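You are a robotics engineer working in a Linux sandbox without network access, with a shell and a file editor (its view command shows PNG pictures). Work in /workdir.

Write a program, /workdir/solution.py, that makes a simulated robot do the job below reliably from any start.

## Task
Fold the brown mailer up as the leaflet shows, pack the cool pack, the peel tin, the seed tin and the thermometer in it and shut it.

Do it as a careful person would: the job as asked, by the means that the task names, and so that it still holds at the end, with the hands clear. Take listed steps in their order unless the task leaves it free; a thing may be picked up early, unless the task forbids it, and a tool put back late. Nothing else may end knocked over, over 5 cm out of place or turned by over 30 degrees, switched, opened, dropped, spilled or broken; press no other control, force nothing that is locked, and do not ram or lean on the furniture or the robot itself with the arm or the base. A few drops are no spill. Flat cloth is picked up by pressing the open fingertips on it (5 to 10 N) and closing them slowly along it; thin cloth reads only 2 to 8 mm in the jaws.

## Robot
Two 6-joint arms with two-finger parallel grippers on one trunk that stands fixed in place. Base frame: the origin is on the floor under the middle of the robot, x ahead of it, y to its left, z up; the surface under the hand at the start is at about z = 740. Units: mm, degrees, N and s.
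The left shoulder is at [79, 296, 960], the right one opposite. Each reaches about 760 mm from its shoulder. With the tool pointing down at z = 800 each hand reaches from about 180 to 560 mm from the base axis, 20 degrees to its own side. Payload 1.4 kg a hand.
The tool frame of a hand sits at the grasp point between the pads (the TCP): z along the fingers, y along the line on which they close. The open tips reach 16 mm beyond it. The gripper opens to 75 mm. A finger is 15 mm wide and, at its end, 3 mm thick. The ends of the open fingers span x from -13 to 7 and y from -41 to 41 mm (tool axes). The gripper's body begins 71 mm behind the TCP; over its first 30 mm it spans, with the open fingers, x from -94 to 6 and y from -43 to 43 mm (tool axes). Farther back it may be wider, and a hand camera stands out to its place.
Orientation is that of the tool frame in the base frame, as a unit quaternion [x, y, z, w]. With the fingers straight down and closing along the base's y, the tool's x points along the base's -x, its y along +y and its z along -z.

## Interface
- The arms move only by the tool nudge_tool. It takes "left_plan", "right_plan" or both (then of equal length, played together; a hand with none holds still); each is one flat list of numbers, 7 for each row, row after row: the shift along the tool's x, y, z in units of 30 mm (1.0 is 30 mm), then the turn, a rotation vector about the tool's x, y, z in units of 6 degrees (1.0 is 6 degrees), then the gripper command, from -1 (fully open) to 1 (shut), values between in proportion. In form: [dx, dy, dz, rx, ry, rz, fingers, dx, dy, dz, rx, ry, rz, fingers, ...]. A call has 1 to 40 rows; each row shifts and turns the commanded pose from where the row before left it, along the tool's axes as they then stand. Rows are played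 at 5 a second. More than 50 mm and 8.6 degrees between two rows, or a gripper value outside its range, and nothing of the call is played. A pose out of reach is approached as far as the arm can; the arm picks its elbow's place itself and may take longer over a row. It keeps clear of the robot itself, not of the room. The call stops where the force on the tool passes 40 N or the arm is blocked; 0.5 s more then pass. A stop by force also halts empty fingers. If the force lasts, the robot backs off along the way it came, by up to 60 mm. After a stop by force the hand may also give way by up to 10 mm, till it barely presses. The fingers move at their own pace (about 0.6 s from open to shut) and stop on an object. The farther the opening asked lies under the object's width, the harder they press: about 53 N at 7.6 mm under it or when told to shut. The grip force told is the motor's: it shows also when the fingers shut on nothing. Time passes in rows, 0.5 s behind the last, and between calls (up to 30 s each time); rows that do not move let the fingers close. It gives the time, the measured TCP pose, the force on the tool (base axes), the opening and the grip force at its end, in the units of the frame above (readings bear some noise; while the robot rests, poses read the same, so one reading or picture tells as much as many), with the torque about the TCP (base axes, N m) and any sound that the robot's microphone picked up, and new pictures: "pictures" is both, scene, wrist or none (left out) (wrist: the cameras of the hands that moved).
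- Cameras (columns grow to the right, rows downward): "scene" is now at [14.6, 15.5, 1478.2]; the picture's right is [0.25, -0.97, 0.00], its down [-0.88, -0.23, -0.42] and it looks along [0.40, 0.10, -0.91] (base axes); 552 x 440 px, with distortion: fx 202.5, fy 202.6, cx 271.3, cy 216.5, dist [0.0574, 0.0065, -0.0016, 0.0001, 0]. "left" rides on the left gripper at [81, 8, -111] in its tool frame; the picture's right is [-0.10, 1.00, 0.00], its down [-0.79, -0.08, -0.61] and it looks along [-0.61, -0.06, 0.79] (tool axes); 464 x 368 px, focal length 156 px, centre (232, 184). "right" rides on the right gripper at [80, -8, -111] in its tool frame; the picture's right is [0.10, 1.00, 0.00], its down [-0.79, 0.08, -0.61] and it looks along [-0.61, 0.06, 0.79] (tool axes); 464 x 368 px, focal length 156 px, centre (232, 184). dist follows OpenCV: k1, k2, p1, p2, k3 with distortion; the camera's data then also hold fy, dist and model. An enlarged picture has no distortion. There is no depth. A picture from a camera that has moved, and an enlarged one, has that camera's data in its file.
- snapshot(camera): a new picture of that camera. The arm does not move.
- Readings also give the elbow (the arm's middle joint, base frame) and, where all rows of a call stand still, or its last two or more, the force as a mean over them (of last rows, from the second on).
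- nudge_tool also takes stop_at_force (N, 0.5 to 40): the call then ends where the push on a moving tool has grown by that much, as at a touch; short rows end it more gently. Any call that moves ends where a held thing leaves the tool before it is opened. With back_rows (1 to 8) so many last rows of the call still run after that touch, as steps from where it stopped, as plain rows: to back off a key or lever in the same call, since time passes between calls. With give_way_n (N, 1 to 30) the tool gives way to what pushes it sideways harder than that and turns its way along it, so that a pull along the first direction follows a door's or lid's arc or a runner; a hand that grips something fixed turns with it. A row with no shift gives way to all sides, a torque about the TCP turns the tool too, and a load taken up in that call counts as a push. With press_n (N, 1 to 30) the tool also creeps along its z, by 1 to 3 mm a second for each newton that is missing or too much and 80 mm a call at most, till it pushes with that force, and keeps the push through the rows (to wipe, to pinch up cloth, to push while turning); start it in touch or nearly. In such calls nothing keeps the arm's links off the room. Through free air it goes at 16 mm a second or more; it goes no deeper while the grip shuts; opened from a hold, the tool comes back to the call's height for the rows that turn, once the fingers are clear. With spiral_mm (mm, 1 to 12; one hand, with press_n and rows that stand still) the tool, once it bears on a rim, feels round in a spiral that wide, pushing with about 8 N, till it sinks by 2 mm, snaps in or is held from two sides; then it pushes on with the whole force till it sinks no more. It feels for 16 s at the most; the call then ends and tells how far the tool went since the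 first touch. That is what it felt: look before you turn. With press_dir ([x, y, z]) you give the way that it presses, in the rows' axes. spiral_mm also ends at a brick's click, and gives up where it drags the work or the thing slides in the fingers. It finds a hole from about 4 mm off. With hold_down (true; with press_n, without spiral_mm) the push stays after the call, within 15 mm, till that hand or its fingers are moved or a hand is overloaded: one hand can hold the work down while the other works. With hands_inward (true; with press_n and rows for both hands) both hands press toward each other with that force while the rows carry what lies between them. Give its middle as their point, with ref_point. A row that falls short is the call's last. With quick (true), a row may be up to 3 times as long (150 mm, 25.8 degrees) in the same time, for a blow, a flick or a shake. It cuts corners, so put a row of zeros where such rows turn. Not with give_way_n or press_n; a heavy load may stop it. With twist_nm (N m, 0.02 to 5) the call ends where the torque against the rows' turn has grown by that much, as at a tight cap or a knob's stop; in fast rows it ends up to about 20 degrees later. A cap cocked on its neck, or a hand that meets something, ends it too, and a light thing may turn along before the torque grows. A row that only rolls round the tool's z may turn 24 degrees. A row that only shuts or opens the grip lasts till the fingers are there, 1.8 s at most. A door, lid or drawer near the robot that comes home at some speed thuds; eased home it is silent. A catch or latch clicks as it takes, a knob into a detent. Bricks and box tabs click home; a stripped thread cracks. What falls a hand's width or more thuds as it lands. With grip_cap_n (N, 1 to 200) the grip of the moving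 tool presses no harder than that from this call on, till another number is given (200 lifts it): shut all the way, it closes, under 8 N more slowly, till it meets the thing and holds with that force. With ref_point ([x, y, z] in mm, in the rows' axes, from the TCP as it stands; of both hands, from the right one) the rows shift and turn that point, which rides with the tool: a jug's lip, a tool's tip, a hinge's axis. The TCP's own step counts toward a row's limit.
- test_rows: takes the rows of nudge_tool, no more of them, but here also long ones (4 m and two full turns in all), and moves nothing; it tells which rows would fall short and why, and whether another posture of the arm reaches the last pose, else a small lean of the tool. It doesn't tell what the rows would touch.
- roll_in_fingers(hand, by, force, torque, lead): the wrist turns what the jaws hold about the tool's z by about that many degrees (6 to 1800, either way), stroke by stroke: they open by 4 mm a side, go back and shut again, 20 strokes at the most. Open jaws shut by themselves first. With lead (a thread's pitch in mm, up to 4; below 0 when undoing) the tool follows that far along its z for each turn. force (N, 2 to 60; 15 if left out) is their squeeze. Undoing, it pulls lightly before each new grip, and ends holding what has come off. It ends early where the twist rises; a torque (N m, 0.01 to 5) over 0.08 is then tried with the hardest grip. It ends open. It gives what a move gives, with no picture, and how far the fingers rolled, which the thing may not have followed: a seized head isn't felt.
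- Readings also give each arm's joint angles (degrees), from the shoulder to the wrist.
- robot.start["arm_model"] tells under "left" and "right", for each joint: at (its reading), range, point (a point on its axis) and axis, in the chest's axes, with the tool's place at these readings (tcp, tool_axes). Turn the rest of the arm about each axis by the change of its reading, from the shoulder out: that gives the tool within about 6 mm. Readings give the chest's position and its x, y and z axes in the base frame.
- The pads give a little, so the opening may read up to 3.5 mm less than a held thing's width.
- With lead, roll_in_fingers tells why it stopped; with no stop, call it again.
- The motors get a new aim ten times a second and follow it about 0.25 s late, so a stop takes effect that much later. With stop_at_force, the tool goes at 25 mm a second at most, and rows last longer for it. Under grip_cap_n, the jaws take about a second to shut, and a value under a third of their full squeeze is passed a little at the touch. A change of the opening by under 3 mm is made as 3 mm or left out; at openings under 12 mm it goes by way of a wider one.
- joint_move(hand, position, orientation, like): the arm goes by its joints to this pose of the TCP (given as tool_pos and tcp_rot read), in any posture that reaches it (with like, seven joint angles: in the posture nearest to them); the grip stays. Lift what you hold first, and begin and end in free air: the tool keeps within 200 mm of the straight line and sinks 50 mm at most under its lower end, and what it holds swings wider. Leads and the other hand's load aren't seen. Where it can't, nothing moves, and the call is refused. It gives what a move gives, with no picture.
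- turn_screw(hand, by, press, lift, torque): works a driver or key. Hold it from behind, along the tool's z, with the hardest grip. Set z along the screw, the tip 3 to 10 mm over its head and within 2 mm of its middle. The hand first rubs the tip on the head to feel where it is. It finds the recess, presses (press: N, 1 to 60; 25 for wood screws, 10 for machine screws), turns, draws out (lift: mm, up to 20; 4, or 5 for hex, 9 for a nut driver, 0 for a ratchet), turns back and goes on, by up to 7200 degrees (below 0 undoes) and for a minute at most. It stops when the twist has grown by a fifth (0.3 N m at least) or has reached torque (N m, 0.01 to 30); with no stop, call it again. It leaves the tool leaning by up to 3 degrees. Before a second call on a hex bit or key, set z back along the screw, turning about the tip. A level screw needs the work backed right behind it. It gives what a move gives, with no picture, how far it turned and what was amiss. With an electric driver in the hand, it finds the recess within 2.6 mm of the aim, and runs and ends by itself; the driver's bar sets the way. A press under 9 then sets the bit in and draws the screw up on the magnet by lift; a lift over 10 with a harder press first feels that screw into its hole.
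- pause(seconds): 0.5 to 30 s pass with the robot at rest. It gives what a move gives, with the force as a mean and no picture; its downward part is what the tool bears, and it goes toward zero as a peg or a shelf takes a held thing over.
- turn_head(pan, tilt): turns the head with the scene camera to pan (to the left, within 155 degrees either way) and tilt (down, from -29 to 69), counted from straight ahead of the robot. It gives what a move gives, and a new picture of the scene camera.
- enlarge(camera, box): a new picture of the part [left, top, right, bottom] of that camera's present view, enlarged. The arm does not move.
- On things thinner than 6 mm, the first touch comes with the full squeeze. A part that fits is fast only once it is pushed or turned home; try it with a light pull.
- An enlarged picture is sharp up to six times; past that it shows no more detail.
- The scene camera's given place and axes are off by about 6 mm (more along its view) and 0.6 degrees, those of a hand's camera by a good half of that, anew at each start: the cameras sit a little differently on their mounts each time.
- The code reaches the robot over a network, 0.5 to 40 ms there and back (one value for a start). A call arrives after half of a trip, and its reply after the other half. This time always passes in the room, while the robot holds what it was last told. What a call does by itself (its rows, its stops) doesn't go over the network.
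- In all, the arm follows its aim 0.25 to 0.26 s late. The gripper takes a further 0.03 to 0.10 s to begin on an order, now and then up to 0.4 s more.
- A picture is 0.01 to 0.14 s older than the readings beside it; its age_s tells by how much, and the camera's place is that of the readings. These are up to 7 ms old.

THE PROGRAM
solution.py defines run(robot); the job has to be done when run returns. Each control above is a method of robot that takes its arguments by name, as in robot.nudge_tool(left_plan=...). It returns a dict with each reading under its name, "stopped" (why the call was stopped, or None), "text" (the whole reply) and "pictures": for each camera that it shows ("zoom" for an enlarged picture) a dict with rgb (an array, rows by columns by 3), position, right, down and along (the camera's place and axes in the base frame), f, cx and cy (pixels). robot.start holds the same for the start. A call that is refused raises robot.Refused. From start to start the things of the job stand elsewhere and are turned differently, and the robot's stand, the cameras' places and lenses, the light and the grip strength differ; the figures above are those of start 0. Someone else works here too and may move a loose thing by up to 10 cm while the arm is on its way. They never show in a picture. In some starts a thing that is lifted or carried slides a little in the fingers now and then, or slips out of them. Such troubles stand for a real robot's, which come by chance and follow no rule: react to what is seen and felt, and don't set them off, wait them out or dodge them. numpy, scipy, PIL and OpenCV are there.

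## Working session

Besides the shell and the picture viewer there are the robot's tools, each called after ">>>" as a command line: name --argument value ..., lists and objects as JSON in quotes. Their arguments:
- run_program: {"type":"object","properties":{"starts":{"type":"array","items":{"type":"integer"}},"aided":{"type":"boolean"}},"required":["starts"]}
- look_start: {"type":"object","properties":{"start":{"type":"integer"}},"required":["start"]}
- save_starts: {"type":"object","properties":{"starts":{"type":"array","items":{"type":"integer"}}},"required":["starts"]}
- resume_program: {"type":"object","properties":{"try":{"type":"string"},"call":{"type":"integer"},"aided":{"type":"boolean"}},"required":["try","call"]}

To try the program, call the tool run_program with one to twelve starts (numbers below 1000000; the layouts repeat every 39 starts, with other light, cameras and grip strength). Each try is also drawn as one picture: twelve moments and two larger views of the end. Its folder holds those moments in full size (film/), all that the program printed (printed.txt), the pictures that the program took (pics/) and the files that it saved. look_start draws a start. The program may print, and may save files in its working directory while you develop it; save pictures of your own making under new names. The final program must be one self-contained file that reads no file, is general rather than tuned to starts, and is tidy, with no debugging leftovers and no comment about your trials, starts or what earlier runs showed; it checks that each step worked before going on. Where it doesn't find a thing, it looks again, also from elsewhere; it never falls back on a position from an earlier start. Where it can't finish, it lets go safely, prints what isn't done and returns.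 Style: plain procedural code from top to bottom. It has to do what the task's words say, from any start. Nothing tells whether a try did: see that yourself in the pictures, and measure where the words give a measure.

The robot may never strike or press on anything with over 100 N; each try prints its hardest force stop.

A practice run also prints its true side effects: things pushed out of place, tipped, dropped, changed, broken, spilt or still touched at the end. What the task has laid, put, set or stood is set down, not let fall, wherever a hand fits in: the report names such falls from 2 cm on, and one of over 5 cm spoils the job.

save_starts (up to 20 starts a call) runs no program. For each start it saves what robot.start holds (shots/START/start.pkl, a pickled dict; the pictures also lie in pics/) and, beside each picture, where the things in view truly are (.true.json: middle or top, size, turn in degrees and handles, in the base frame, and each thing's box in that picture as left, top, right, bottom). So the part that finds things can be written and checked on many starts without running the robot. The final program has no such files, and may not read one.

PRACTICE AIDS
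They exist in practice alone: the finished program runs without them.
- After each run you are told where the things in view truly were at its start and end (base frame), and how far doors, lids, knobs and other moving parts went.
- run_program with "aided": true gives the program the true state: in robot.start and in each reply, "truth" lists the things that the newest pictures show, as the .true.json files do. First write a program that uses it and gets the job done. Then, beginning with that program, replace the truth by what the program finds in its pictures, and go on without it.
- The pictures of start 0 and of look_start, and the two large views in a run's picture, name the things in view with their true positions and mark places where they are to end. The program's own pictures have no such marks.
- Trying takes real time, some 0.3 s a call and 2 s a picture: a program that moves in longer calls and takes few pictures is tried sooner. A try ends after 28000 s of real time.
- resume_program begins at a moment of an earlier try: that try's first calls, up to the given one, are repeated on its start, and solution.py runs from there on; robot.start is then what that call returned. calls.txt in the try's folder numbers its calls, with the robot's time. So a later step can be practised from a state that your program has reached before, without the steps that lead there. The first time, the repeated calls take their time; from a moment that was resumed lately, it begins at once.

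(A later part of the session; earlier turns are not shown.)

>>> run_program --starts '[231,232,233,234,235,236,237,238,200,201,202,203]' --aided false

```text
start 231: the program ran to its end; ended at 1156 s after 638 calls; force stops 1, the hardest at 40 N; side effects: none; picture: runs/128_start231/film.png
truly, at the start (base frame, mm): brown mailer middle [339.0, 85.0, 741.0], turned 132.0 degrees; cool pack middle [418.0, 430.0, 749.0], turned -39.0 degrees; brown mailer inside top [336.0, 83.0, 743.0], turned 132.0 degrees; peel tin middle [375.0, 343.0, 749.0], turned -175.0 degrees; seed tin middle [435.0, -315.0, 749.0], turned 71.0 degrees; thermometer middle [432.0, -232.0, 748.0], turned -71.0 degrees; brown mailer left lid wing middle [282.0, -106.0, 741.0], turned to 0.0 degrees (shut 90.0, open 0.0); brown mailer lid middle [214.0, -28.0, 741.0], turned to -0.0 degrees (shut 90.0, open 0.0); brown mailer left back ear middle [354.0, -56.0, 741.0], turned to 0.0 degrees (shut 90.0, open 0.0); brown mailer back wall middle [276.0, 28.0, 741.0], turned to -0.0 degrees (shut 90.0, open 0.0); brown mailer tuck flap middle [154.0, -82.0, 741.0], turned to -0.0 degrees (shut 90.0, open 0.0); brown mailer left outer wall middle [421.0, -5.0, 741.0], turned to -0.0 degrees (shut 90.0, open 0.0); brown mailer left wall top middle [443.0, -29.0, 741.0], turned to 0.0 degrees (shut 90.0, open 0.0); brown mailer right lid wing middle [144.0, 48.0, 741.0], turned to 0.0 degrees (shut 90.0, open 0.0); brown mailer left inner wall middle [464.0, -53.0, 741.0], turned to 0.0 degrees (shut 90.0, open 0.0); brown mailer right outer wall middle [257.0, 176.0, 741.0], turned to -0.0 degrees (shut 90.0, open 0.0)
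truly, at the end (base frame, mm): brown mailer middle [407.0, -1.0, 741.0], turned -89.0 degrees; brown mailer right wall top middle [408.0, -91.0, 799.0], turned to 91.9 degrees (shut 90.0, open 0.0); brown mailer right front ear middle [376.0, -91.0, 770.0], turned to 89.5 degrees (shut 90.0, open 0.0); brown mailer left wall top middle [406.0, 89.0, 799.0], turned to 93.4 degrees (shut 90.0, open 0.0); brown mailer right outer wall middle [408.0, -94.0, 771.0], turned to 89.5 degrees (shut 90.0, open 0.0); brown mailer left front ear middle [374.0, 89.0, 770.0], turned to 89.5 degrees (shut 90.0, open 0.0); brown mailer right inner wall middle [408.0, -87.0, 771.0], turned to 87.4 degrees (shut 90.0, open 0.0); brown mailer right lid wing middle [408.0, -81.0, 776.0], turned to 94.0 degrees (shut 90.0, open 0.0); brown mailer left outer wall middle [405.0, 93.0, 771.0], turned to 89.5 degrees (shut 90.0, open 0.0); brown mailer left inner wall middle [406.0, 86.0, 771.0], turned to 85.9 degrees (shut 90.0, open 0.0); brown mailer left lid wing middle [406.0, 81.0, 776.0], turned to 91.2 degrees (shut 90.0, open 0.0); brown mailer front wall middle [350.0, -2.0, 770.0], turned to 89.1 degrees (shut 90.0, open 0.0); brown mailer tuck flap middle [353.0, -2.0, 769.0], turned to 88.4 degrees (shut 90.0, open 0.0); brown mailer lid middle [407.0, -1.0, 797.0], turned to 91.1 degrees (shut 90.0, open 0.0); brown mailer back wall middle [463.0, 0.0, 771.0], turned to 91.3 degrees (shut 90.0, open 0.0)
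truly, parts that move: brown mailer left lid wing turns from 90 (shut) to 0 (open) degrees: 0 at the start, -8.2 to 157.1 on the way, 91.2 at the end; brown mailer lid turns from 90 (shut) to 0 (open) degrees: -0 at the start, -57.4 to 91.1 on the way, 91.1 at the end; brown mailer left back ear turns from 90 (shut) to 0 (open) degrees: 0 at the start, -48.1 to 142.3 on the way, 89.5 at the end; brown mailer back wall turns from 90 (shut) to 0 (open) degrees: -0 at the start, -0.2 to 153.5 on the way, 91.3 at the end; brown mailer tuck flap turns from 90 (shut) to 0 (open) degrees: -0 at the start, -0 to 126 on the way, 88.4 at the end; brown mailer left outer wall turns from 90 (shut) to 0 (open) degrees: -0 at the start, -0.1 to 90.5 on the way, 89.5 at the end; brown mailer left wall top turns from 90 (shut) to 0 (open) degrees: 0 at the start, -1.4 to 99.4 on the way, 93.4 at the end; brown mailer right lid wing turns from 90 (shut) to 0 (open) degrees: 0 at the start, -0.1 to 158.6 on the way, 94 at the end
The mailer is folded, packed and shut.

start 232: the program ran to its end; ended at 1037 s after 559 calls; force stops 1, the hardest at 40 N; side effects: none; picture: runs/128_start232/film.png
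truly, at the start (base frame, mm): brown mailer middle [490.0, -124.0, 741.0], turned -17.0 degrees; cool pack middle [518.0, 209.0, 749.0], turned 56.0 degrees; brown mailer inside top [491.0, -120.0, 743.0], turned -17.0 degrees; peel tin middle [362.0, 112.0, 749.0], turned -84.0 degrees; seed tin middle [371.0, -349.0, 749.0], turned 1.0 degrees; thermometer middle [384.0, -435.0, 748.0], turned -104.0 degrees; brown mailer left front ear middle [356.0, -170.0, 741.0], turned to -0.0 degrees (shut 90.0, open 0.0); brown mailer left inner wall middle [312.0, -69.0, 741.0], turned to -0.0 degrees (shut 90.0, open 0.0); brown mailer left wall top middle [342.0, -78.0, 741.0], turned to -0.0 degrees (shut 90.0, open 0.0); brown mailer left outer wall middle [373.0, -88.0, 741.0], turned to -0.0 degrees (shut 90.0, open 0.0); brown mailer front wall middle [465.0, -205.0, 741.0], turned to 0.0 degrees (shut 90.0, open 0.0); brown mailer left back ear middle [405.0, -10.0, 741.0], turned to 0.0 degrees (shut 90.0, open 0.0); brown mailer left lid wing middle [442.0, 69.0, 741.0], turned to 0.0 degrees (shut 90.0, open 0.0); brown mailer right front ear middle [575.0, -238.0, 741.0], turned to -0.0 degrees (shut 90.0, open 0.0); brown mailer back wall middle [515.0, -42.0, 741.0], turned to -0.0 degrees (shut 90.0, open 0.0); brown mailer lid middle [540.0, 38.0, 741.0], turned to -0.0 degrees (shut 90.0, open 0.0)
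truly, at the end (base frame, mm): brown mailer middle [405.0, 14.0, 741.0], turned -89.0 degrees; brown mailer left wall top middle [404.0, 104.0, 799.0], turned to 92.8 degrees (shut 90.0, open 0.0); brown mailer left front ear middle [372.0, 103.0, 770.0], turned to 89.5 degrees (shut 90.0, open 0.0); brown mailer left outer wall middle [404.0, 107.0, 771.0], turned to 89.5 degrees (shut 90.0, open 0.0); brown mailer left inner wall middle [404.0, 100.0, 771.0], turned to 86.4 degrees (shut 90.0, open 0.0); brown mailer right wall top middle [406.0, -77.0, 799.0], turned to 90.9 degrees (shut 90.0, open 0.0); brown mailer left lid wing middle [404.0, 94.0, 776.0], turned to 93.6 degrees (shut 90.0, open 0.0); brown mailer right front ear middle [374.0, -77.0, 770.0], turned to 89.5 degrees (shut 90.0, open 0.0); brown mailer right outer wall middle [406.0, -80.0, 771.0], turned to 89.5 degrees (shut 90.0, open 0.0); brown mailer right inner wall middle [406.0, -73.0, 771.0], turned to 88.4 degrees (shut 90.0, open 0.0); brown mailer right lid wing middle [406.0, -66.0, 776.0], turned to 95.3 degrees (shut 90.0, open 0.0); brown mailer front wall middle [348.0, 13.0, 770.0], turned to 89.1 degrees (shut 90.0, open 0.0); brown mailer tuck flap middle [351.0, 13.0, 769.0], turned to 88.5 degrees (shut 90.0, open 0.0); brown mailer lid middle [405.0, 14.0, 797.0], turned to 91.1 degrees (shut 90.0, open 0.0); brown mailer back wall middle [461.0, 14.0, 771.0], turned to 91.3 degrees (shut 90.0, open 0.0)
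truly, parts that move: brown mailer left front ear turns from 90 (shut) to 0 (open) degrees: -0 at the start, -33.3 to 148.4 on the way, 89.5 at the end; brown mailer left inner wall turns from 90 (shut) to 0 (open) degrees: -0 at the start, -0.1 to 109.3 on the way, 86.4 at the end; brown mailer left wall top turns from 90 (shut) to 0 (open) degrees: -0 at the start, -0.3 to 99.4 on the way, 92.8 at the end; brown mailer left outer wall turns from 90 (shut) to 0 (open) degrees: -0 at the start, -0.5 to 90.5 on the way, 89.5 at the end; brown mailer front wall turns from 90 (shut) to 0 (open) degrees: 0 at the start, 0 to 148.1 on the way, 89.1 at the end; brown mailer left back ear turns from 90 (shut) to 0 (open) degrees: 0 at the start, -68.7 to 144.8 on the way, 89.5 at the end; brown mailer left lid wing turns from 90 (shut) to 0 (open) degrees: 0 at the start, 0 to 159.7 on the way, 93.6 at the end; brown mailer right front ear turns from 90 (shut) to 0 (open) degrees: -0 at the start, -33.3 to 146 on the way, 89.5 at the end
The mailer is folded, packed and shut.

start 233: the program ran to its end; ended at 1028 s after 558 calls; force stops 0; side effects: none; picture: runs/128_start233/film.png
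truly, at the start (base frame, mm): brown mailer middle [507.0, -41.0, 741.0], turned 55.0 degrees; cool pack middle [339.0, 364.0, 749.0], turned -30.0 degrees; brown mailer inside top [504.0, -39.0, 743.0], turned 55.0 degrees; peel tin middle [334.0, 250.0, 749.0], turned 141.0 degrees; seed tin middle [286.0, -258.0, 749.0], turned 128.0 degrees; thermometer middle [398.0, -351.0, 748.0], turned 62.0 degrees; brown mailer tuck flap middle [303.0, 103.0, 741.0], turned to -0.0 degrees (shut 90.0, open 0.0); brown mailer lid middle [369.0, 57.0, 741.0], turned to -0.0 degrees (shut 90.0, open 0.0); brown mailer left back ear middle [372.0, -86.0, 741.0], turned to 0.0 degrees (shut 90.0, open 0.0); brown mailer right lid wing middle [428.0, 142.0, 741.0], turned to 0.0 degrees (shut 90.0, open 0.0); brown mailer left lid wing middle [308.0, -27.0, 741.0], turned to 0.0 degrees (shut 90.0, open 0.0); brown mailer left inner wall middle [399.0, -193.0, 741.0], turned to 0.0 degrees (shut 90.0, open 0.0); brown mailer left wall top middle [417.0, -168.0, 741.0], turned to 0.0 degrees (shut 90.0, open 0.0); brown mailer left outer wall middle [436.0, -141.0, 741.0], turned to -0.0 degrees (shut 90.0, open 0.0); brown mailer back wall middle [437.0, 8.0, 741.0], turned to -0.0 degrees (shut 90.0, open 0.0); brown mailer right back ear middle [505.0, 101.0, 741.0], turned to 0.0 degrees (shut 90.0, open 0.0)
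truly, at the end (base frame, mm): brown mailer middle [401.0, 12.0, 741.0], turned -89.0 degrees; brown mailer left wall top middle [399.0, 102.0, 799.0], turned to 92.9 degrees (shut 90.0, open 0.0); brown mailer left front ear middle [367.0, 102.0, 770.0], turned to 89.5 degrees (shut 90.0, open 0.0); brown mailer left outer wall middle [399.0, 106.0, 771.0], turned to 89.5 degrees (shut 90.0, open 0.0); brown mailer right wall top middle [403.0, -78.0, 800.0], turned to 90.4 degrees (shut 90.0, open 0.0); brown mailer left inner wall middle [399.0, 99.0, 771.0], turned to 86.4 degrees (shut 90.0, open 0.0); brown mailer right front ear middle [371.0, -79.0, 770.0], turned to 89.5 degrees (shut 90.0, open 0.0); brown mailer left lid wing middle [400.0, 92.0, 776.0], turned to 95.3 degrees (shut 90.0, open 0.0); brown mailer right outer wall middle [403.0, -81.0, 771.0], turned to 89.5 degrees (shut 90.0, open 0.0); brown mailer right inner wall middle [403.0, -74.0, 771.0], turned to 88.9 degrees (shut 90.0, open 0.0); brown mailer right lid wing middle [403.0, -68.0, 776.0], turned to 95.7 degrees (shut 90.0, open 0.0); brown mailer front wall middle [344.0, 11.0, 770.0], turned to 89.1 degrees (shut 90.0, open 0.0); brown mailer tuck flap middle [347.0, 11.0, 769.0], turned to 88.5 degrees (shut 90.0, open 0.0); brown mailer lid middle [402.0, 12.0, 797.0], turned to 91.1 degrees (shut 90.0, open 0.0); brown mailer back wall middle [457.0, 13.0, 771.0], turned to 91.3 degrees (shut 90.0, open 0.0)
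truly, parts that move: brown mailer tuck flap turns from 90 (shut) to 0 (open) degrees: -0 at the start, -0 to 126.8 on the way, 88.5 at the end; brown mailer lid turns from 90 (shut) to 0 (open) degrees: -0 at the start, -57.3 to 91.1 on the way, 91.1 at the end; brown mailer left back ear turns from 90 (shut) to 0 (open) degrees: 0 at the start, -54 to 145.5 on the way, 89.5 at the end; brown mailer right lid wing turns from 90 (shut) to 0 (open) degrees: 0 at the start, -7.2 to 164 on the way, 95.7 at the end; brown mailer left lid wing turns from 90 (shut) to 0 (open) degrees: 0 at the start, 0 to 161 on the way, 95.3 at the end; brown mailer left inner wall turns from 90 (shut) to 0 (open) degrees: 0 at the start, -0.1 to 111.4 on the way, 86.4 at the end; brown mailer left wall top turns from 90 (shut) to 0 (open) degrees: 0 at the start, -1.4 to 99 on the way, 92.9 at the end; brown mailer left outer wall turns from 90 (shut) to 0 (open) degrees: -0 at the start, -0.2 to 90.5 on the way, 89.5 at the end
The mailer is folded, packed and shut.

start 234: the program ran to its end; ended at 995 s after 544 calls; force stops 1, the hardest at 40 N; side effects: none; picture: runs/128_start234/film.png
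truly, at the start (base frame, mm): brown mailer middle [357.0, 28.0, 741.0], turned 11.0 degrees; cool pack middle [332.0, 493.0, 749.0], turned -48.0 degrees; brown mailer inside top [356.0, 32.0, 743.0], turned 11.0 degrees; peel tin middle [207.0, 375.0, 749.0], turned 32.0 degrees; seed tin middle [401.0, -173.0, 749.0], turned 23.0 degrees; thermometer middle [270.0, -282.0, 748.0], turned 95.0 degrees; brown mailer lid middle [323.0, 194.0, 741.0], turned to -0.0 degrees (shut 90.0, open 0.0); brown mailer front wall middle [373.0, -55.0, 741.0], turned to 0.0 degrees (shut 90.0, open 0.0); brown mailer tuck flap middle [307.0, 273.0, 741.0], turned to -0.0 degrees (shut 90.0, open 0.0); brown mailer left front ear middle [261.0, -77.0, 741.0], turned to -0.0 degrees (shut 90.0, open 0.0); brown mailer right lid wing middle [424.0, 216.0, 741.0], turned to 0.0 degrees (shut 90.0, open 0.0); brown mailer back wall middle [340.0, 112.0, 741.0], turned to -0.0 degrees (shut 90.0, open 0.0); brown mailer left lid wing middle [221.0, 175.0, 741.0], turned to 0.0 degrees (shut 90.0, open 0.0); brown mailer left outer wall middle [236.0, 4.0, 741.0], turned to -0.0 degrees (shut 90.0, open 0.0); brown mailer left wall top middle [205.0, -3.0, 741.0], turned to -0.0 degrees (shut 90.0, open 0.0); brown mailer right back ear middle [452.0, 133.0, 741.0], turned to 0.0 degrees (shut 90.0, open 0.0)
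truly, at the end (base frame, mm): brown mailer middle [410.0, 15.0, 741.0], turned -91.0 degrees; brown mailer left wall top middle [412.0, 105.0, 799.0], turned to 92.8 degrees (shut 90.0, open 0.0); brown mailer left front ear middle [380.0, 106.0, 770.0], turned to 89.5 degrees (shut 90.0, open 0.0); brown mailer left outer wall middle [412.0, 109.0, 771.0], turned to 89.5 degrees (shut 90.0, open 0.0); brown mailer right wall top middle [408.0, -75.0, 799.0], turned to 91.7 degrees (shut 90.0, open 0.0); brown mailer right front ear middle [376.0, -74.0, 770.0], turned to 89.5 degrees (shut 90.0, open 0.0); brown mailer left inner wall middle [411.0, 101.0, 771.0], turned to 86.5 degrees (shut 90.0, open 0.0); brown mailer left lid wing middle [412.0, 95.0, 776.0], turned to 94.3 degrees (shut 90.0, open 0.0); brown mailer right outer wall middle [408.0, -78.0, 771.0], turned to 89.5 degrees (shut 90.0, open 0.0); brown mailer right inner wall middle [408.0, -71.0, 771.0], turned to 87.6 degrees (shut 90.0, open 0.0); brown mailer right lid wing middle [408.0, -65.0, 776.0], turned to 95.3 degrees (shut 90.0, open 0.0); brown mailer front wall middle [353.0, 16.0, 770.0], turned to 89.2 degrees (shut 90.0, open 0.0); brown mailer tuck flap middle [356.0, 16.0, 769.0], turned to 88.4 degrees (shut 90.0, open 0.0); brown mailer lid middle [410.0, 15.0, 797.0], turned to 91.2 degrees (shut 90.0, open 0.0); brown mailer back wall middle [465.0, 14.0, 771.0], turned to 91.2 degrees (shut 90.0, open 0.0); leaflet middle [710.0, 171.0, 873.0], turned -83.0 degrees
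truly, parts that move: brown mailer lid turns from 90 (shut) to 0 (open) degrees: -0 at the start, -58.8 to 91.2 on the way, 91.2 at the end; brown mailer front wall turns from 90 (shut) to 0 (open) degrees: 0 at the start, 0 to 147.3 on the way, 89.2 at the end; brown mailer tuck flap turns from 90 (shut) to 0 (open) degrees: -0 at the start, -0 to 124.6 on the way, 88.4 at the end; brown mailer left front ear turns from 90 (shut) to 0 (open) degrees: -0 at the start, -29.2 to 148.7 on the way, 89.5 at the end; brown mailer right lid wing turns from 90 (shut) to 0 (open) degrees: 0 at the start, -7.2 to 161.3 on the way, 95.3 at the end; brown mailer back wall turns from 90 (shut) to 0 (open) degrees: -0 at the start, -0.1 to 156.4 on the way, 91.2 at the end; brown mailer left lid wing turns from 90 (shut) to 0 (open) degrees: 0 at the start, 0 to 159.2 on the way, 94.3 at the end; brown mailer left outer wall turns from 90 (shut) to 0 (open) degrees: -0 at the start, -0.1 to 90.5 on the way, 89.5 at the end
The mailer is folded, packed and shut.

start 235: the program ran to its end; ended at 1037 s after 570 calls; force stops 0; side effects: none; picture: runs/128_start235/film.png
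truly, at the start (base frame, mm): brown mailer middle [390.0, -48.0, 741.0], turned -52.0 degrees; cool pack middle [490.0, 278.0, 749.0], turned 16.0 degrees; brown mailer inside top [394.0, -46.0, 743.0], turned -52.0 degrees; peel tin middle [502.0, 183.0, 749.0], turned 3.0 degrees; seed tin middle [532.0, -306.0, 749.0], turned 165.0 degrees; thermometer middle [502.0, -469.0, 748.0], turned -46.0 degrees; brown mailer left wall top middle [295.0, 74.0, 741.0], turned to 0.0 degrees (shut 90.0, open 0.0); brown mailer left inner wall middle [276.0, 99.0, 741.0], turned to 0.0 degrees (shut 90.0, open 0.0); brown mailer left outer wall middle [315.0, 49.0, 741.0], turned to -0.0 degrees (shut 90.0, open 0.0); brown mailer left back ear middle [386.0, 94.0, 741.0], turned to 0.0 degrees (shut 90.0, open 0.0); brown mailer left front ear middle [253.0, -9.0, 741.0], turned to -0.0 degrees (shut 90.0, open 0.0); brown mailer left lid wing middle [461.0, 138.0, 741.0], turned to 0.0 degrees (shut 90.0, open 0.0); brown mailer back wall middle [458.0, 5.0, 741.0], turned to -0.0 degrees (shut 90.0, open 0.0); brown mailer front wall middle [323.0, -100.0, 741.0], turned to 0.0 degrees (shut 90.0, open 0.0); brown mailer lid middle [524.0, 56.0, 741.0], turned to -0.0 degrees (shut 90.0, open 0.0); brown mailer tuck flap middle [587.0, 105.0, 741.0], turned to -0.0 degrees (shut 90.0, open 0.0)
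truly, at the end (base frame, mm): brown mailer middle [414.0, 3.0, 741.0], turned -93.0 degrees; brown mailer left front ear middle [386.0, 95.0, 770.0], turned to 89.5 degrees (shut 90.0, open 0.0); brown mailer left wall top middle [418.0, 94.0, 799.0], turned to 92.6 degrees (shut 90.0, open 0.0); brown mailer left outer wall middle [418.0, 97.0, 771.0], turned to 89.5 degrees (shut 90.0, open 0.0); brown mailer right wall top middle [410.0, -87.0, 799.0], turned to 90.6 degrees (shut 90.0, open 0.0); brown mailer right front ear middle [378.0, -85.0, 770.0], turned to 89.5 degrees (shut 90.0, open 0.0); brown mailer left inner wall middle [418.0, 90.0, 771.0], turned to 86.7 degrees (shut 90.0, open 0.0); brown mailer left lid wing middle [418.0, 83.0, 776.0], turned to 96.6 degrees (shut 90.0, open 0.0); brown mailer right outer wall middle [410.0, -90.0, 771.0], turned to 89.5 degrees (shut 90.0, open 0.0); brown mailer right inner wall middle [410.0, -83.0, 771.0], turned to 88.7 degrees (shut 90.0, open 0.0); brown mailer right lid wing middle [411.0, -77.0, 776.0], turned to 94.8 degrees (shut 90.0, open 0.0); brown mailer front wall middle [357.0, 6.0, 770.0], turned to 89.1 degrees (shut 90.0, open 0.0); brown mailer tuck flap middle [360.0, 6.0, 769.0], turned to 88.5 degrees (shut 90.0, open 0.0); brown mailer lid middle [414.0, 3.0, 797.0], turned to 91.1 degrees (shut 90.0, open 0.0); brown mailer back wall middle [470.0, 1.0, 771.0], turned to 91.3 degrees (shut 90.0, open 0.0)
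truly, parts that move: brown mailer left wall top turns from 90 (shut) to 0 (open) degrees: 0 at the start, -0.4 to 99.2 on the way, 92.6 at the end; brown mailer left inner wall turns from 90 (shut) to 0 (open) degrees: 0 at the start, -0.1 to 110.6 on the way, 86.7 at the end; brown mailer left outer wall turns from 90 (shut) to 0 (open) degrees: -0 at the start, -0.2 to 90.4 on the way, 89.5 at the end; brown mailer left back ear turns from 90 (shut) to 0 (open) degrees: 0 at the start, -56.6 to 144.8 on the way, 89.5 at the end; brown mailer left front ear turns from 90 (shut) to 0 (open) degrees: -0 at the start, -46.4 to 146.1 on the way, 89.5 at the end; brown mailer left lid wing turns from 90 (shut) to 0 (open) degrees: 0 at the start, -0.1 to 162.8 on the way, 96.6 at the end; brown mailer back wall turns from 90 (shut) to 0 (open) degrees: -0 at the start, -0.2 to 155.9 on the way, 91.3 at the end; brown mailer front wall turns from 90 (shut) to 0 (open) degrees: 0 at the start, 0 to 151.4 on the way, 89.1 at the end
The mailer is folded, packed and shut.

start 236: the program ran to its end; ended at 1059 s after 578 calls; force stops 0; side effects: none; picture: runs/128_start236/film.png
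truly, at the start (base frame, mm): brown mailer middle [289.0, 105.0, 741.0], turned -89.0 degrees; cool pack middle [296.0, 544.0, 749.0], turned -171.0 degrees; brown mailer inside top [293.0, 105.0, 743.0], turned -89.0 degrees; peel tin middle [369.0, 396.0, 749.0], turned 24.0 degrees; seed tin middle [478.0, -274.0, 749.0], turned -139.0 degrees; thermometer middle [326.0, -201.0, 748.0], turned -145.0 degrees; brown mailer right outer wall middle [291.0, -17.0, 741.0], turned to -0.0 degrees (shut 90.0, open 0.0); brown mailer right wall top middle [291.0, -50.0, 741.0], turned to 0.0 degrees (shut 90.0, open 0.0); brown mailer right inner wall middle [292.0, -82.0, 741.0], turned to 0.0 degrees (shut 90.0, open 0.0); brown mailer right front ear middle [207.0, -11.0, 741.0], turned to -0.0 degrees (shut 90.0, open 0.0); brown mailer right back ear middle [375.0, -9.0, 741.0], turned to 0.0 degrees (shut 90.0, open 0.0); brown mailer front wall middle [204.0, 104.0, 741.0], turned to 0.0 degrees (shut 90.0, open 0.0); brown mailer left inner wall middle [287.0, 292.0, 741.0], turned to 0.0 degrees (shut 90.0, open 0.0); brown mailer left wall top middle [287.0, 260.0, 741.0], turned to 0.0 degrees (shut 90.0, open 0.0); brown mailer left outer wall middle [288.0, 228.0, 741.0], turned to -0.0 degrees (shut 90.0, open 0.0); brown mailer back wall middle [375.0, 106.0, 741.0], turned to -0.0 degrees (shut 90.0, open 0.0)
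truly, at the end (base frame, mm): brown mailer middle [407.0, 1.0, 741.0], turned -90.0 degrees; brown mailer left wall top middle [407.0, 91.0, 799.0], turned to 92.8 degrees (shut 90.0, open 0.0); brown mailer left front ear middle [375.0, 91.0, 770.0], turned to 89.5 degrees (shut 90.0, open 0.0); brown mailer right wall top middle [408.0, -89.0, 799.0], turned to 92.1 degrees (shut 90.0, open 0.0); brown mailer right front ear middle [376.0, -89.0, 770.0], turned to 89.5 degrees (shut 90.0, open 0.0); brown mailer left outer wall middle [407.0, 94.0, 771.0], turned to 89.5 degrees (shut 90.0, open 0.0); brown mailer left inner wall middle [407.0, 87.0, 771.0], turned to 86.5 degrees (shut 90.0, open 0.0); brown mailer right outer wall middle [408.0, -93.0, 771.0], turned to 89.5 degrees (shut 90.0, open 0.0); brown mailer left lid wing middle [407.0, 81.0, 776.0], turned to 95.4 degrees (shut 90.0, open 0.0); brown mailer right inner wall middle [408.0, -85.0, 771.0], turned to 87.2 degrees (shut 90.0, open 0.0); brown mailer right lid wing middle [408.0, -79.0, 776.0], turned to 95.5 degrees (shut 90.0, open 0.0); brown mailer front wall middle [350.0, 1.0, 770.0], turned to 89.1 degrees (shut 90.0, open 0.0); brown mailer tuck flap middle [353.0, 1.0, 769.0], turned to 88.5 degrees (shut 90.0, open 0.0); brown mailer lid middle [408.0, 1.0, 797.0], turned to 91.1 degrees (shut 90.0, open 0.0); brown mailer back wall middle [463.0, 1.0, 771.0], turned to 91.3 degrees (shut 90.0, open 0.0)
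truly, parts that move: brown mailer right outer wall turns from 90 (shut) to 0 (open) degrees: -0 at the start, -0.2 to 90.4 on the way, 89.5 at the end; brown mailer right wall top turns from 90 (shut) to 0 (open) degrees: 0 at the start, -0.3 to 93.9 on the way, 92.1 at the end; brown mailer right inner wall turns from 90 (shut) to 0 (open) degrees: 0 at the start, 0 to 110.4 on the way, 87.2 at the end; brown mailer right front ear turns from 90 (shut) to 0 (open) degrees: -0 at the start, -48.4 to 145.9 on the way, 89.5 at the end; brown mailer right back ear turns from 90 (shut) to 0 (open) degrees: 0 at the start, -40.7 to 142.8 on the way, 89.5 at the end; brown mailer front wall turns from 90 (shut) to 0 (open) degrees: 0 at the start, 0 to 151.9 on the way, 89.1 at the end; brown mailer left inner wall turns from 90 (shut) to 0 (open) degrees: 0 at the start, -0.1 to 106 on the way, 86.5 at the end; brown mailer left wall top turns from 90 (shut) to 0 (open) degrees: 0 at the start, -0.5 to 99.4 on the way, 92.8 at the end
The mailer is folded, packed and shut.

start 237: the program ran to its end; ended at 1122 s after 615 calls; force stops 0; side effects: none; picture: runs/128_start237/film.png
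truly, at the start (base frame, mm): brown mailer middle [369.0, 131.0, 741.0], turned -139.0 degrees; cool pack middle [322.0, 329.0, 749.0], turned 21.0 degrees; brown mailer inside top [372.0, 128.0, 743.0], turned -139.0 degrees; peel tin middle [518.0, 477.0, 749.0], turned -140.0 degrees; seed tin middle [311.0, -168.0, 749.0], turned 141.0 degrees; thermometer middle [443.0, -298.0, 748.0], turned -117.0 degrees; brown mailer front wall middle [314.0, 196.0, 741.0], turned to 0.0 degrees (shut 90.0, open 0.0); brown mailer right inner wall middle [227.0, 10.0, 741.0], turned to 0.0 degrees (shut 90.0, open 0.0); brown mailer right back ear middle [337.0, -7.0, 741.0], turned to 0.0 degrees (shut 90.0, open 0.0); brown mailer right wall top middle [251.0, 31.0, 741.0], turned to 0.0 degrees (shut 90.0, open 0.0); brown mailer left front ear middle [402.0, 270.0, 741.0], turned to -0.0 degrees (shut 90.0, open 0.0); brown mailer right outer wall middle [276.0, 52.0, 741.0], turned to -0.0 degrees (shut 90.0, open 0.0); brown mailer left outer wall middle [462.0, 211.0, 741.0], turned to -0.0 degrees (shut 90.0, open 0.0); brown mailer right lid wing middle [401.0, -65.0, 741.0], turned to 0.0 degrees (shut 90.0, open 0.0); brown mailer right front ear middle [227.0, 121.0, 741.0], turned to -0.0 degrees (shut 90.0, open 0.0); brown mailer left wall top middle [487.0, 232.0, 741.0], turned to 0.0 degrees (shut 90.0, open 0.0)
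truly, at the end (base frame, mm): brown mailer middle [409.0, 11.0, 741.0], turned -92.0 degrees; brown mailer left wall top middle [412.0, 101.0, 799.0], turned to 93.2 degrees (shut 90.0, open 0.0); brown mailer left front ear middle [380.0, 102.0, 770.0], turned to 89.5 degrees (shut 90.0, open 0.0); brown mailer left outer wall middle [412.0, 104.0, 771.0], turned to 89.5 degrees (shut 90.0, open 0.0); brown mailer left inner wall middle [412.0, 97.0, 771.0], turned to 86.1 degrees (shut 90.0, open 0.0); brown mailer left lid wing middle [412.0, 91.0, 776.0], turned to 95.3 degrees (shut 90.0, open 0.0); brown mailer right wall top middle [406.0, -80.0, 799.0], turned to 91.4 degrees (shut 90.0, open 0.0); brown mailer right front ear middle [374.0, -78.0, 770.0], turned to 89.5 degrees (shut 90.0, open 0.0); brown mailer right outer wall middle [406.0, -83.0, 771.0], turned to 89.5 degrees (shut 90.0, open 0.0); brown mailer right inner wall middle [406.0, -76.0, 771.0], turned to 87.9 degrees (shut 90.0, open 0.0); brown mailer right lid wing middle [406.0, -69.0, 776.0], turned to 96.2 degrees (shut 90.0, open 0.0); brown mailer front wall middle [352.0, 12.0, 770.0], turned to 89.1 degrees (shut 90.0, open 0.0); brown mailer tuck flap middle [355.0, 12.0, 769.0], turned to 88.5 degrees (shut 90.0, open 0.0); brown mailer lid middle [409.0, 11.0, 797.0], turned to 91.1 degrees (shut 90.0, open 0.0); brown mailer back wall middle [465.0, 9.0, 771.0], turned to 91.3 degrees (shut 90.0, open 0.0)
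truly, parts that move: brown mailer front wall turns from 90 (shut) to 0 (open) degrees: 0 at the start, 0 to 150.3 on the way, 89.1 at the end; brown mailer right inner wall turns from 90 (shut) to 0 (open) degrees: 0 at the start, -0.1 to 110.2 on the way, 87.9 at the end; brown mailer right back ear turns from 90 (shut) to 0 (open) degrees: 0 at the start, -53.4 to 140.9 on the way, 89.5 at the end; brown mailer right wall top turns from 90 (shut) to 0 (open) degrees: 0 at the start, -1.3 to 93.7 on the way, 91.4 at the end; brown mailer left front ear turns from 90 (shut) to 0 (open) degrees: -0 at the start, -42 to 148 on the way, 89.5 at the end; brown mailer right outer wall turns from 90 (shut) to 0 (open) degrees: -0 at the start, -0.1 to 90.4 on the way, 89.5 at the end; brown mailer left outer wall turns from 90 (shut) to 0 (open) degrees: -0 at the start, -0.6 to 90.5 on the way, 89.5 at the end; brown mailer right lid wing turns from 90 (shut) to 0 (open) degrees: 0 at the start, 0 to 162.3 on the way, 96.2 at the end
The mailer is folded, packed and shut.

start 238: the program ran to its end; ended at 1045 s after 581 calls; force stops 0; side effects: none; picture: runs/128_start238/film.png
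truly, at the start (base frame, mm): brown mailer middle [431.0, 1.0, 741.0], turned -85.0 degrees; cool pack middle [492.0, 276.0, 749.0], turned -145.0 degrees; brown mailer inside top [435.0, 2.0, 743.0], turned -85.0 degrees; peel tin middle [355.0, 319.0, 749.0], turned 54.0 degrees; seed tin middle [363.0, -256.0, 749.0], turned -62.0 degrees; thermometer middle [531.0, -282.0, 748.0], turned 32.0 degrees; brown mailer left front ear middle [337.0, 108.0, 741.0], turned to -0.0 degrees (shut 90.0, open 0.0); brown mailer right front ear middle [358.0, -121.0, 741.0], turned to -0.0 degrees (shut 90.0, open 0.0); brown mailer right wall top middle [445.0, -153.0, 741.0], turned to 0.0 degrees (shut 90.0, open 0.0); brown mailer right inner wall middle [448.0, -185.0, 741.0], turned to 0.0 degrees (shut 90.0, open 0.0); brown mailer right outer wall middle [442.0, -121.0, 741.0], turned to -0.0 degrees (shut 90.0, open 0.0); brown mailer left outer wall middle [420.0, 123.0, 741.0], turned to -0.0 degrees (shut 90.0, open 0.0); brown mailer left wall top middle [417.0, 155.0, 741.0], turned to 0.0 degrees (shut 90.0, open 0.0); brown mailer left inner wall middle [414.0, 187.0, 741.0], turned to 0.0 degrees (shut 90.0, open 0.0); brown mailer front wall middle [346.0, -7.0, 741.0], turned to 0.0 degrees (shut 90.0, open 0.0); brown mailer right back ear middle [525.0, -105.0, 741.0], turned to 0.0 degrees (shut 90.0, open 0.0)
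truly, at the end (base frame, mm): brown mailer middle [410.0, 10.0, 741.0], turned -90.0 degrees; brown mailer left wall top middle [410.0, 100.0, 799.0], turned to 92.9 degrees (shut 90.0, open 0.0); brown mailer left front ear middle [378.0, 100.0, 770.0], turned to 89.5 degrees (shut 90.0, open 0.0); brown mailer left outer wall middle [410.0, 103.0, 771.0], turned to 89.5 degrees (shut 90.0, open 0.0); brown mailer right wall top middle [411.0, -81.0, 799.0], turned to 91.9 degrees (shut 90.0, open 0.0); brown mailer right front ear middle [378.0, -81.0, 770.0], turned to 89.5 degrees (shut 90.0, open 0.0); brown mailer left inner wall middle [410.0, 96.0, 771.0], turned to 86.4 degrees (shut 90.0, open 0.0); brown mailer left lid wing middle [410.0, 90.0, 776.0], turned to 94.4 degrees (shut 90.0, open 0.0); brown mailer right outer wall middle [411.0, -84.0, 771.0], turned to 89.5 degrees (shut 90.0, open 0.0); brown mailer right inner wall middle [410.0, -77.0, 771.0], turned to 87.4 degrees (shut 90.0, open 0.0); brown mailer right lid wing middle [411.0, -70.0, 776.0], turned to 95.8 degrees (shut 90.0, open 0.0); brown mailer front wall middle [353.0, 9.0, 770.0], turned to 89.1 degrees (shut 90.0, open 0.0); brown mailer tuck flap middle [356.0, 9.0, 769.0], turned to 88.5 degrees (shut 90.0, open 0.0); brown mailer lid middle [410.0, 10.0, 797.0], turned to 91.1 degrees (shut 90.0, open 0.0); brown mailer back wall middle [466.0, 10.0, 771.0], turned to 91.3 degrees (shut 90.0, open 0.0)
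truly, parts that move: brown mailer left front ear turns from 90 (shut) to 0 (open) degrees: -0 at the start, -31.3 to 147.2 on the way, 89.5 at the end; brown mailer right front ear turns from 90 (shut) to 0 (open) degrees: -0 at the start, -31.3 to 143.8 on the way, 89.5 at the end; brown mailer right wall top turns from 90 (shut) to 0 (open) degrees: 0 at the start, -0.5 to 94.1 on the way, 91.9 at the end; brown mailer right inner wall turns from 90 (shut) to 0 (open) degrees: 0 at the start, 0 to 110.2 on the way, 87.4 at the end; brown mailer right outer wall turns from 90 (shut) to 0 (open) degrees: -0 at the start, -0.2 to 90.4 on the way, 89.5 at the end; brown mailer left outer wall turns from 90 (shut) to 0 (open) degrees: -0 at the start, -0.2 to 90.5 on the way, 89.5 at the end; brown mailer left wall top turns from 90 (shut) to 0 (open) degrees: 0 at the start, -0.3 to 99.4 on the way, 92.9 at the end; brown mailer left inner wall turns from 90 (shut) to 0 (open) degrees: 0 at the start, -0.1 to 108.9 on the way, 86.4 at the end
The mailer is folded, packed and shut.

start 200: the program ran to its end; ended at 1079 s after 598 calls; force stops 0; side effects: none; picture: runs/128_start200/film.png
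truly, at the start (base frame, mm): brown mailer middle [394.0, -56.0, 741.0], turned 81.0 degrees; cool pack middle [452.0, 309.0, 749.0], turned -163.0 degrees; brown mailer inside top [390.0, -56.0, 743.0], turned 81.0 degrees; peel tin middle [300.0, 157.0, 749.0], turned -113.0 degrees; seed tin middle [288.0, -334.0, 749.0], turned -133.0 degrees; thermometer middle [402.0, -337.0, 748.0], turned -171.0 degrees; brown mailer right lid wing middle [241.0, 72.0, 741.0], turned to 0.0 degrees (shut 90.0, open 0.0); brown mailer right back ear middle [328.0, 70.0, 741.0], turned to 0.0 degrees (shut 90.0, open 0.0); brown mailer lid middle [226.0, -30.0, 741.0], turned to -0.0 degrees (shut 90.0, open 0.0); brown mailer back wall middle [309.0, -43.0, 741.0], turned to -0.0 degrees (shut 90.0, open 0.0); brown mailer tuck flap middle [147.0, -17.0, 741.0], turned to -0.0 degrees (shut 90.0, open 0.0); brown mailer right outer wall middle [413.0, 65.0, 741.0], turned to -0.0 degrees (shut 90.0, open 0.0); brown mailer left inner wall middle [365.0, -241.0, 741.0], turned to 0.0 degrees (shut 90.0, open 0.0); brown mailer left wall top middle [370.0, -209.0, 741.0], turned to 0.0 degrees (shut 90.0, open 0.0); brown mailer right wall top middle [418.0, 97.0, 741.0], turned to 0.0 degrees (shut 90.0, open 0.0); brown mailer left outer wall middle [375.0, -177.0, 741.0], turned to -0.0 degrees (shut 90.0, open 0.0)
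truly, at the end (base frame, mm): brown mailer middle [393.0, 11.0, 741.0], turned -90.0 degrees; brown mailer left wall top middle [392.0, 101.0, 799.0], turned to 92.6 degrees (shut 90.0, open 0.0); brown mailer left front ear middle [360.0, 100.0, 770.0], turned to 89.5 degrees (shut 90.0, open 0.0); brown mailer left outer wall middle [392.0, 104.0, 771.0], turned to 89.5 degrees (shut 90.0, open 0.0); brown mailer left inner wall middle [392.0, 97.0, 771.0], turned to 86.7 degrees (shut 90.0, open 0.0); brown mailer right wall top middle [394.0, -80.0, 799.0], turned to 91.7 degrees (shut 90.0, open 0.0); brown mailer left lid wing middle [393.0, 90.0, 776.0], turned to 96.0 degrees (shut 90.0, open 0.0); brown mailer right front ear middle [362.0, -80.0, 770.0], turned to 89.5 degrees (shut 90.0, open 0.0); brown mailer right outer wall middle [394.0, -83.0, 771.0], turned to 89.5 degrees (shut 90.0, open 0.0); brown mailer right inner wall middle [394.0, -76.0, 771.0], turned to 87.6 degrees (shut 90.0, open 0.0); brown mailer right lid wing middle [394.0, -69.0, 776.0], turned to 95.4 degrees (shut 90.0, open 0.0); brown mailer front wall middle [336.0, 10.0, 770.0], turned to 89.1 degrees (shut 90.0, open 0.0); brown mailer tuck flap middle [339.0, 10.0, 769.0], turned to 88.5 degrees (shut 90.0, open 0.0); brown mailer lid middle [393.0, 11.0, 797.0], turned to 91.1 degrees (shut 90.0, open 0.0); brown mailer back wall middle [449.0, 11.0, 771.0], turned to 91.3 degrees (shut 90.0, open 0.0)
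truly, parts that move: brown mailer right lid wing turns from 90 (shut) to 0 (open) degrees: 0 at the start, -7.4 to 161.2 on the way, 95.4 at the end; brown mailer right back ear turns from 90 (shut) to 0 (open) degrees: 0 at the start, -51.9 to 139.3 on the way, 89.5 at the end; brown mailer lid turns from 90 (shut) to 0 (open) degrees: -0 at the start, -55.3 to 91.1 on the way, 91.1 at the end; brown mailer back wall turns from 90 (shut) to 0 (open) degrees: -0 at the start, -0.6 to 154.5 on the way, 91.3 at the end; brown mailer tuck flap turns from 90 (shut) to 0 (open) degrees: -0 at the start, -0 to 128.2 on the way, 88.5 at the end; brown mailer right outer wall turns from 90 (shut) to 0 (open) degrees: -0 at the start, -0.2 to 90.4 on the way, 89.5 at the end; brown mailer left inner wall turns from 90 (shut) to 0 (open) degrees: 0 at the start, -0.1 to 109.2 on the way, 86.7 at the end; brown mailer left wall top turns from 90 (shut) to 0 (open) degrees: 0 at the start, -0.4 to 99 on the way, 92.6 at the end
The mailer is folded, packed and shut.

start 201: the program ran to its end; ended at 1057 s after 568 calls; force stops 1, the hardest at 40 N; side effects: none; picture: runs/128_start201/film.png
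truly, at the start (base frame, mm): brown mailer middle [391.0, 145.0, 741.0], turned 96.0 degrees; cool pack middle [575.0, 318.0, 749.0], turned 32.0 degrees; brown mailer inside top [387.0, 145.0, 743.0], turned 96.0 degrees; peel tin middle [382.0, 452.0, 749.0], turned 134.0 degrees; seed tin middle [307.0, -107.0, 749.0], turned 5.0 degrees; thermometer middle [576.0, -106.0, 748.0], turned 179.0 degrees; brown mailer left lid wing middle [233.0, 23.0, 741.0], turned to 0.0 degrees (shut 90.0, open 0.0); brown mailer left back ear middle [320.0, 21.0, 741.0], turned to 0.0 degrees (shut 90.0, open 0.0); brown mailer left wall top middle [408.0, -9.0, 741.0], turned to 0.0 degrees (shut 90.0, open 0.0); brown mailer left outer wall middle [405.0, 23.0, 741.0], turned to -0.0 degrees (shut 90.0, open 0.0); brown mailer lid middle [223.0, 126.0, 741.0], turned to -0.0 degrees (shut 90.0, open 0.0); brown mailer left inner wall middle [412.0, -40.0, 741.0], turned to 0.0 degrees (shut 90.0, open 0.0); brown mailer back wall middle [306.0, 135.0, 741.0], turned to -0.0 degrees (shut 90.0, open 0.0); brown mailer right inner wall middle [370.0, 330.0, 741.0], turned to 0.0 degrees (shut 90.0, open 0.0); brown mailer right wall top middle [373.0, 299.0, 741.0], turned to 0.0 degrees (shut 90.0, open 0.0); brown mailer right outer wall middle [377.0, 267.0, 741.0], turned to -0.0 degrees (shut 90.0, open 0.0)
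truly, at the end (base frame, mm): brown mailer middle [417.0, -6.0, 741.0], turned -90.0 degrees; brown mailer right wall top middle [418.0, -97.0, 799.0], turned to 91.5 degrees (shut 90.0, open 0.0); brown mailer right front ear middle [386.0, -97.0, 770.0], turned to 89.5 degrees (shut 90.0, open 0.0); brown mailer left wall top middle [416.0, 84.0, 799.0], turned to 92.7 degrees (shut 90.0, open 0.0); brown mailer left front ear middle [384.0, 84.0, 770.0], turned to 89.5 degrees (shut 90.0, open 0.0); brown mailer right outer wall middle [418.0, -100.0, 771.0], turned to 89.5 degrees (shut 90.0, open 0.0); brown mailer left outer wall middle [416.0, 87.0, 771.0], turned to 89.5 degrees (shut 90.0, open 0.0); brown mailer right inner wall middle [418.0, -93.0, 771.0], turned to 87.8 degrees (shut 90.0, open 0.0); brown mailer right lid wing middle [418.0, -87.0, 776.0], turned to 93.7 degrees (shut 90.0, open 0.0); brown mailer left inner wall middle [416.0, 80.0, 771.0], turned to 86.6 degrees (shut 90.0, open 0.0); brown mailer left lid wing middle [416.0, 75.0, 776.0], turned to 93.1 degrees (shut 90.0, open 0.0); brown mailer front wall middle [360.0, -7.0, 770.0], turned to 89.1 degrees (shut 90.0, open 0.0); brown mailer tuck flap middle [363.0, -7.0, 769.0], turned to 88.5 degrees (shut 90.0, open 0.0); brown mailer lid middle [417.0, -6.0, 797.0], turned to 91.1 degrees (shut 90.0, open 0.0); brown mailer back wall middle [473.0, -6.0, 771.0], turned to 91.3 degrees (shut 90.0, open 0.0)
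truly, parts that move: brown mailer left lid wing turns from 90 (shut) to 0 (open) degrees: 0 at the start, -5.9 to 157.1 on the way, 93.1 at the end; brown mailer left back ear turns from 90 (shut) to 0 (open) degrees: 0 at the start, -50.3 to 142.4 on the way, 89.5 at the end; brown mailer left wall top turns from 90 (shut) to 0 (open) degrees: 0 at the start, -0.5 to 98.8 on the way, 92.7 at the end; brown mailer left outer wall turns from 90 (shut) to 0 (open) degrees: -0 at the start, -0.2 to 90.5 on the way, 89.5 at the end; brown mailer lid turns from 90 (shut) to 0 (open) degrees: -0 at the start, -55.1 to 91.1 on the way, 91.1 at the end; brown mailer left inner wall turns from 90 (shut) to 0 (open) degrees: 0 at the start, 0 to 108.9 on the way, 86.6 at the end; brown mailer back wall turns from 90 (shut) to 0 (open) degrees: -0 at the start, -0 to 154 on the way, 91.3 at the end; brown mailer right inner wall turns from 90 (shut) to 0 (open) degrees: 0 at the start, -0.1 to 107 on the way, 87.8 at the end
The mailer is folded, packed and shut.

start 202: the program ran to its end; ended at 1077 s after 597 calls; force stops 0; side effects: none; picture: runs/128_start202/film.png
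truly, at the start (base frame, mm): brown mailer middle [514.0, 7.0, 741.0], turned 87.0 degrees; cool pack middle [534.0, 297.0, 749.0], turned -153.0 degrees; brown mailer inside top [510.0, 7.0, 743.0], turned 87.0 degrees; peel tin middle [692.0, 280.0, 749.0], turned -113.0 degrees; seed tin middle [407.0, -214.0, 749.0], turned 155.0 degrees; thermometer middle [629.0, -244.0, 748.0], turned -121.0 degrees; brown mailer left lid wing middle [338.0, -86.0, 741.0], turned to 0.0 degrees (shut 90.0, open 0.0); brown mailer left back ear middle [424.0, -103.0, 741.0], turned to 0.0 degrees (shut 90.0, open 0.0); brown mailer left inner wall middle [503.0, -179.0, 741.0], turned to 0.0 degrees (shut 90.0, open 0.0); brown mailer left wall top middle [505.0, -148.0, 741.0], turned to 0.0 degrees (shut 90.0, open 0.0); brown mailer left outer wall middle [507.0, -115.0, 741.0], turned to -0.0 degrees (shut 90.0, open 0.0); brown mailer lid middle [345.0, 17.0, 741.0], turned to -0.0 degrees (shut 90.0, open 0.0); brown mailer back wall middle [429.0, 12.0, 741.0], turned to -0.0 degrees (shut 90.0, open 0.0); brown mailer tuck flap middle [265.0, 22.0, 741.0], turned to -0.0 degrees (shut 90.0, open 0.0); brown mailer left front ear middle [592.0, -112.0, 741.0], turned to -0.0 degrees (shut 90.0, open 0.0); brown mailer right lid wing middle [350.0, 120.0, 741.0], turned to 0.0 degrees (shut 90.0, open 0.0)
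truly, at the end (base frame, mm): brown mailer middle [413.0, 7.0, 741.0], turned -89.0 degrees; brown mailer left wall top middle [412.0, 97.0, 799.0], turned to 93.2 degrees (shut 90.0, open 0.0); brown mailer left front ear middle [379.0, 97.0, 770.0], turned to 89.5 degrees (shut 90.0, open 0.0); brown mailer left outer wall middle [411.0, 100.0, 771.0], turned to 89.5 degrees (shut 90.0, open 0.0); brown mailer left inner wall middle [412.0, 93.0, 771.0], turned to 86.1 degrees (shut 90.0, open 0.0); brown mailer right wall top middle [414.0, -83.0, 800.0], turned to 86.2 degrees (shut 90.0, open 0.0); brown mailer left lid wing middle [412.0, 87.0, 776.0], turned to 94.9 degrees (shut 90.0, open 0.0); brown mailer right front ear middle [382.0, -84.0, 770.0], turned to 89.5 degrees (shut 90.0, open 0.0); brown mailer right outer wall middle [414.0, -87.0, 771.0], turned to 89.5 degrees (shut 90.0, open 0.0); brown mailer right inner wall middle [414.0, -79.0, 771.0], turned to 93.1 degrees (shut 90.0, open 0.0); brown mailer right lid wing middle [414.0, -73.0, 776.0], turned to 96.7 degrees (shut 90.0, open 0.0); brown mailer front wall middle [356.0, 6.0, 770.0], turned to 89.1 degrees (shut 90.0, open 0.0); brown mailer tuck flap middle [359.0, 6.0, 769.0], turned to 88.5 degrees (shut 90.0, open 0.0); brown mailer lid middle [413.0, 7.0, 797.0], turned to 91.1 degrees (shut 90.0, open 0.0); brown mailer back wall middle [468.0, 8.0, 771.0], turned to 91.3 degrees (shut 90.0, open 0.0)
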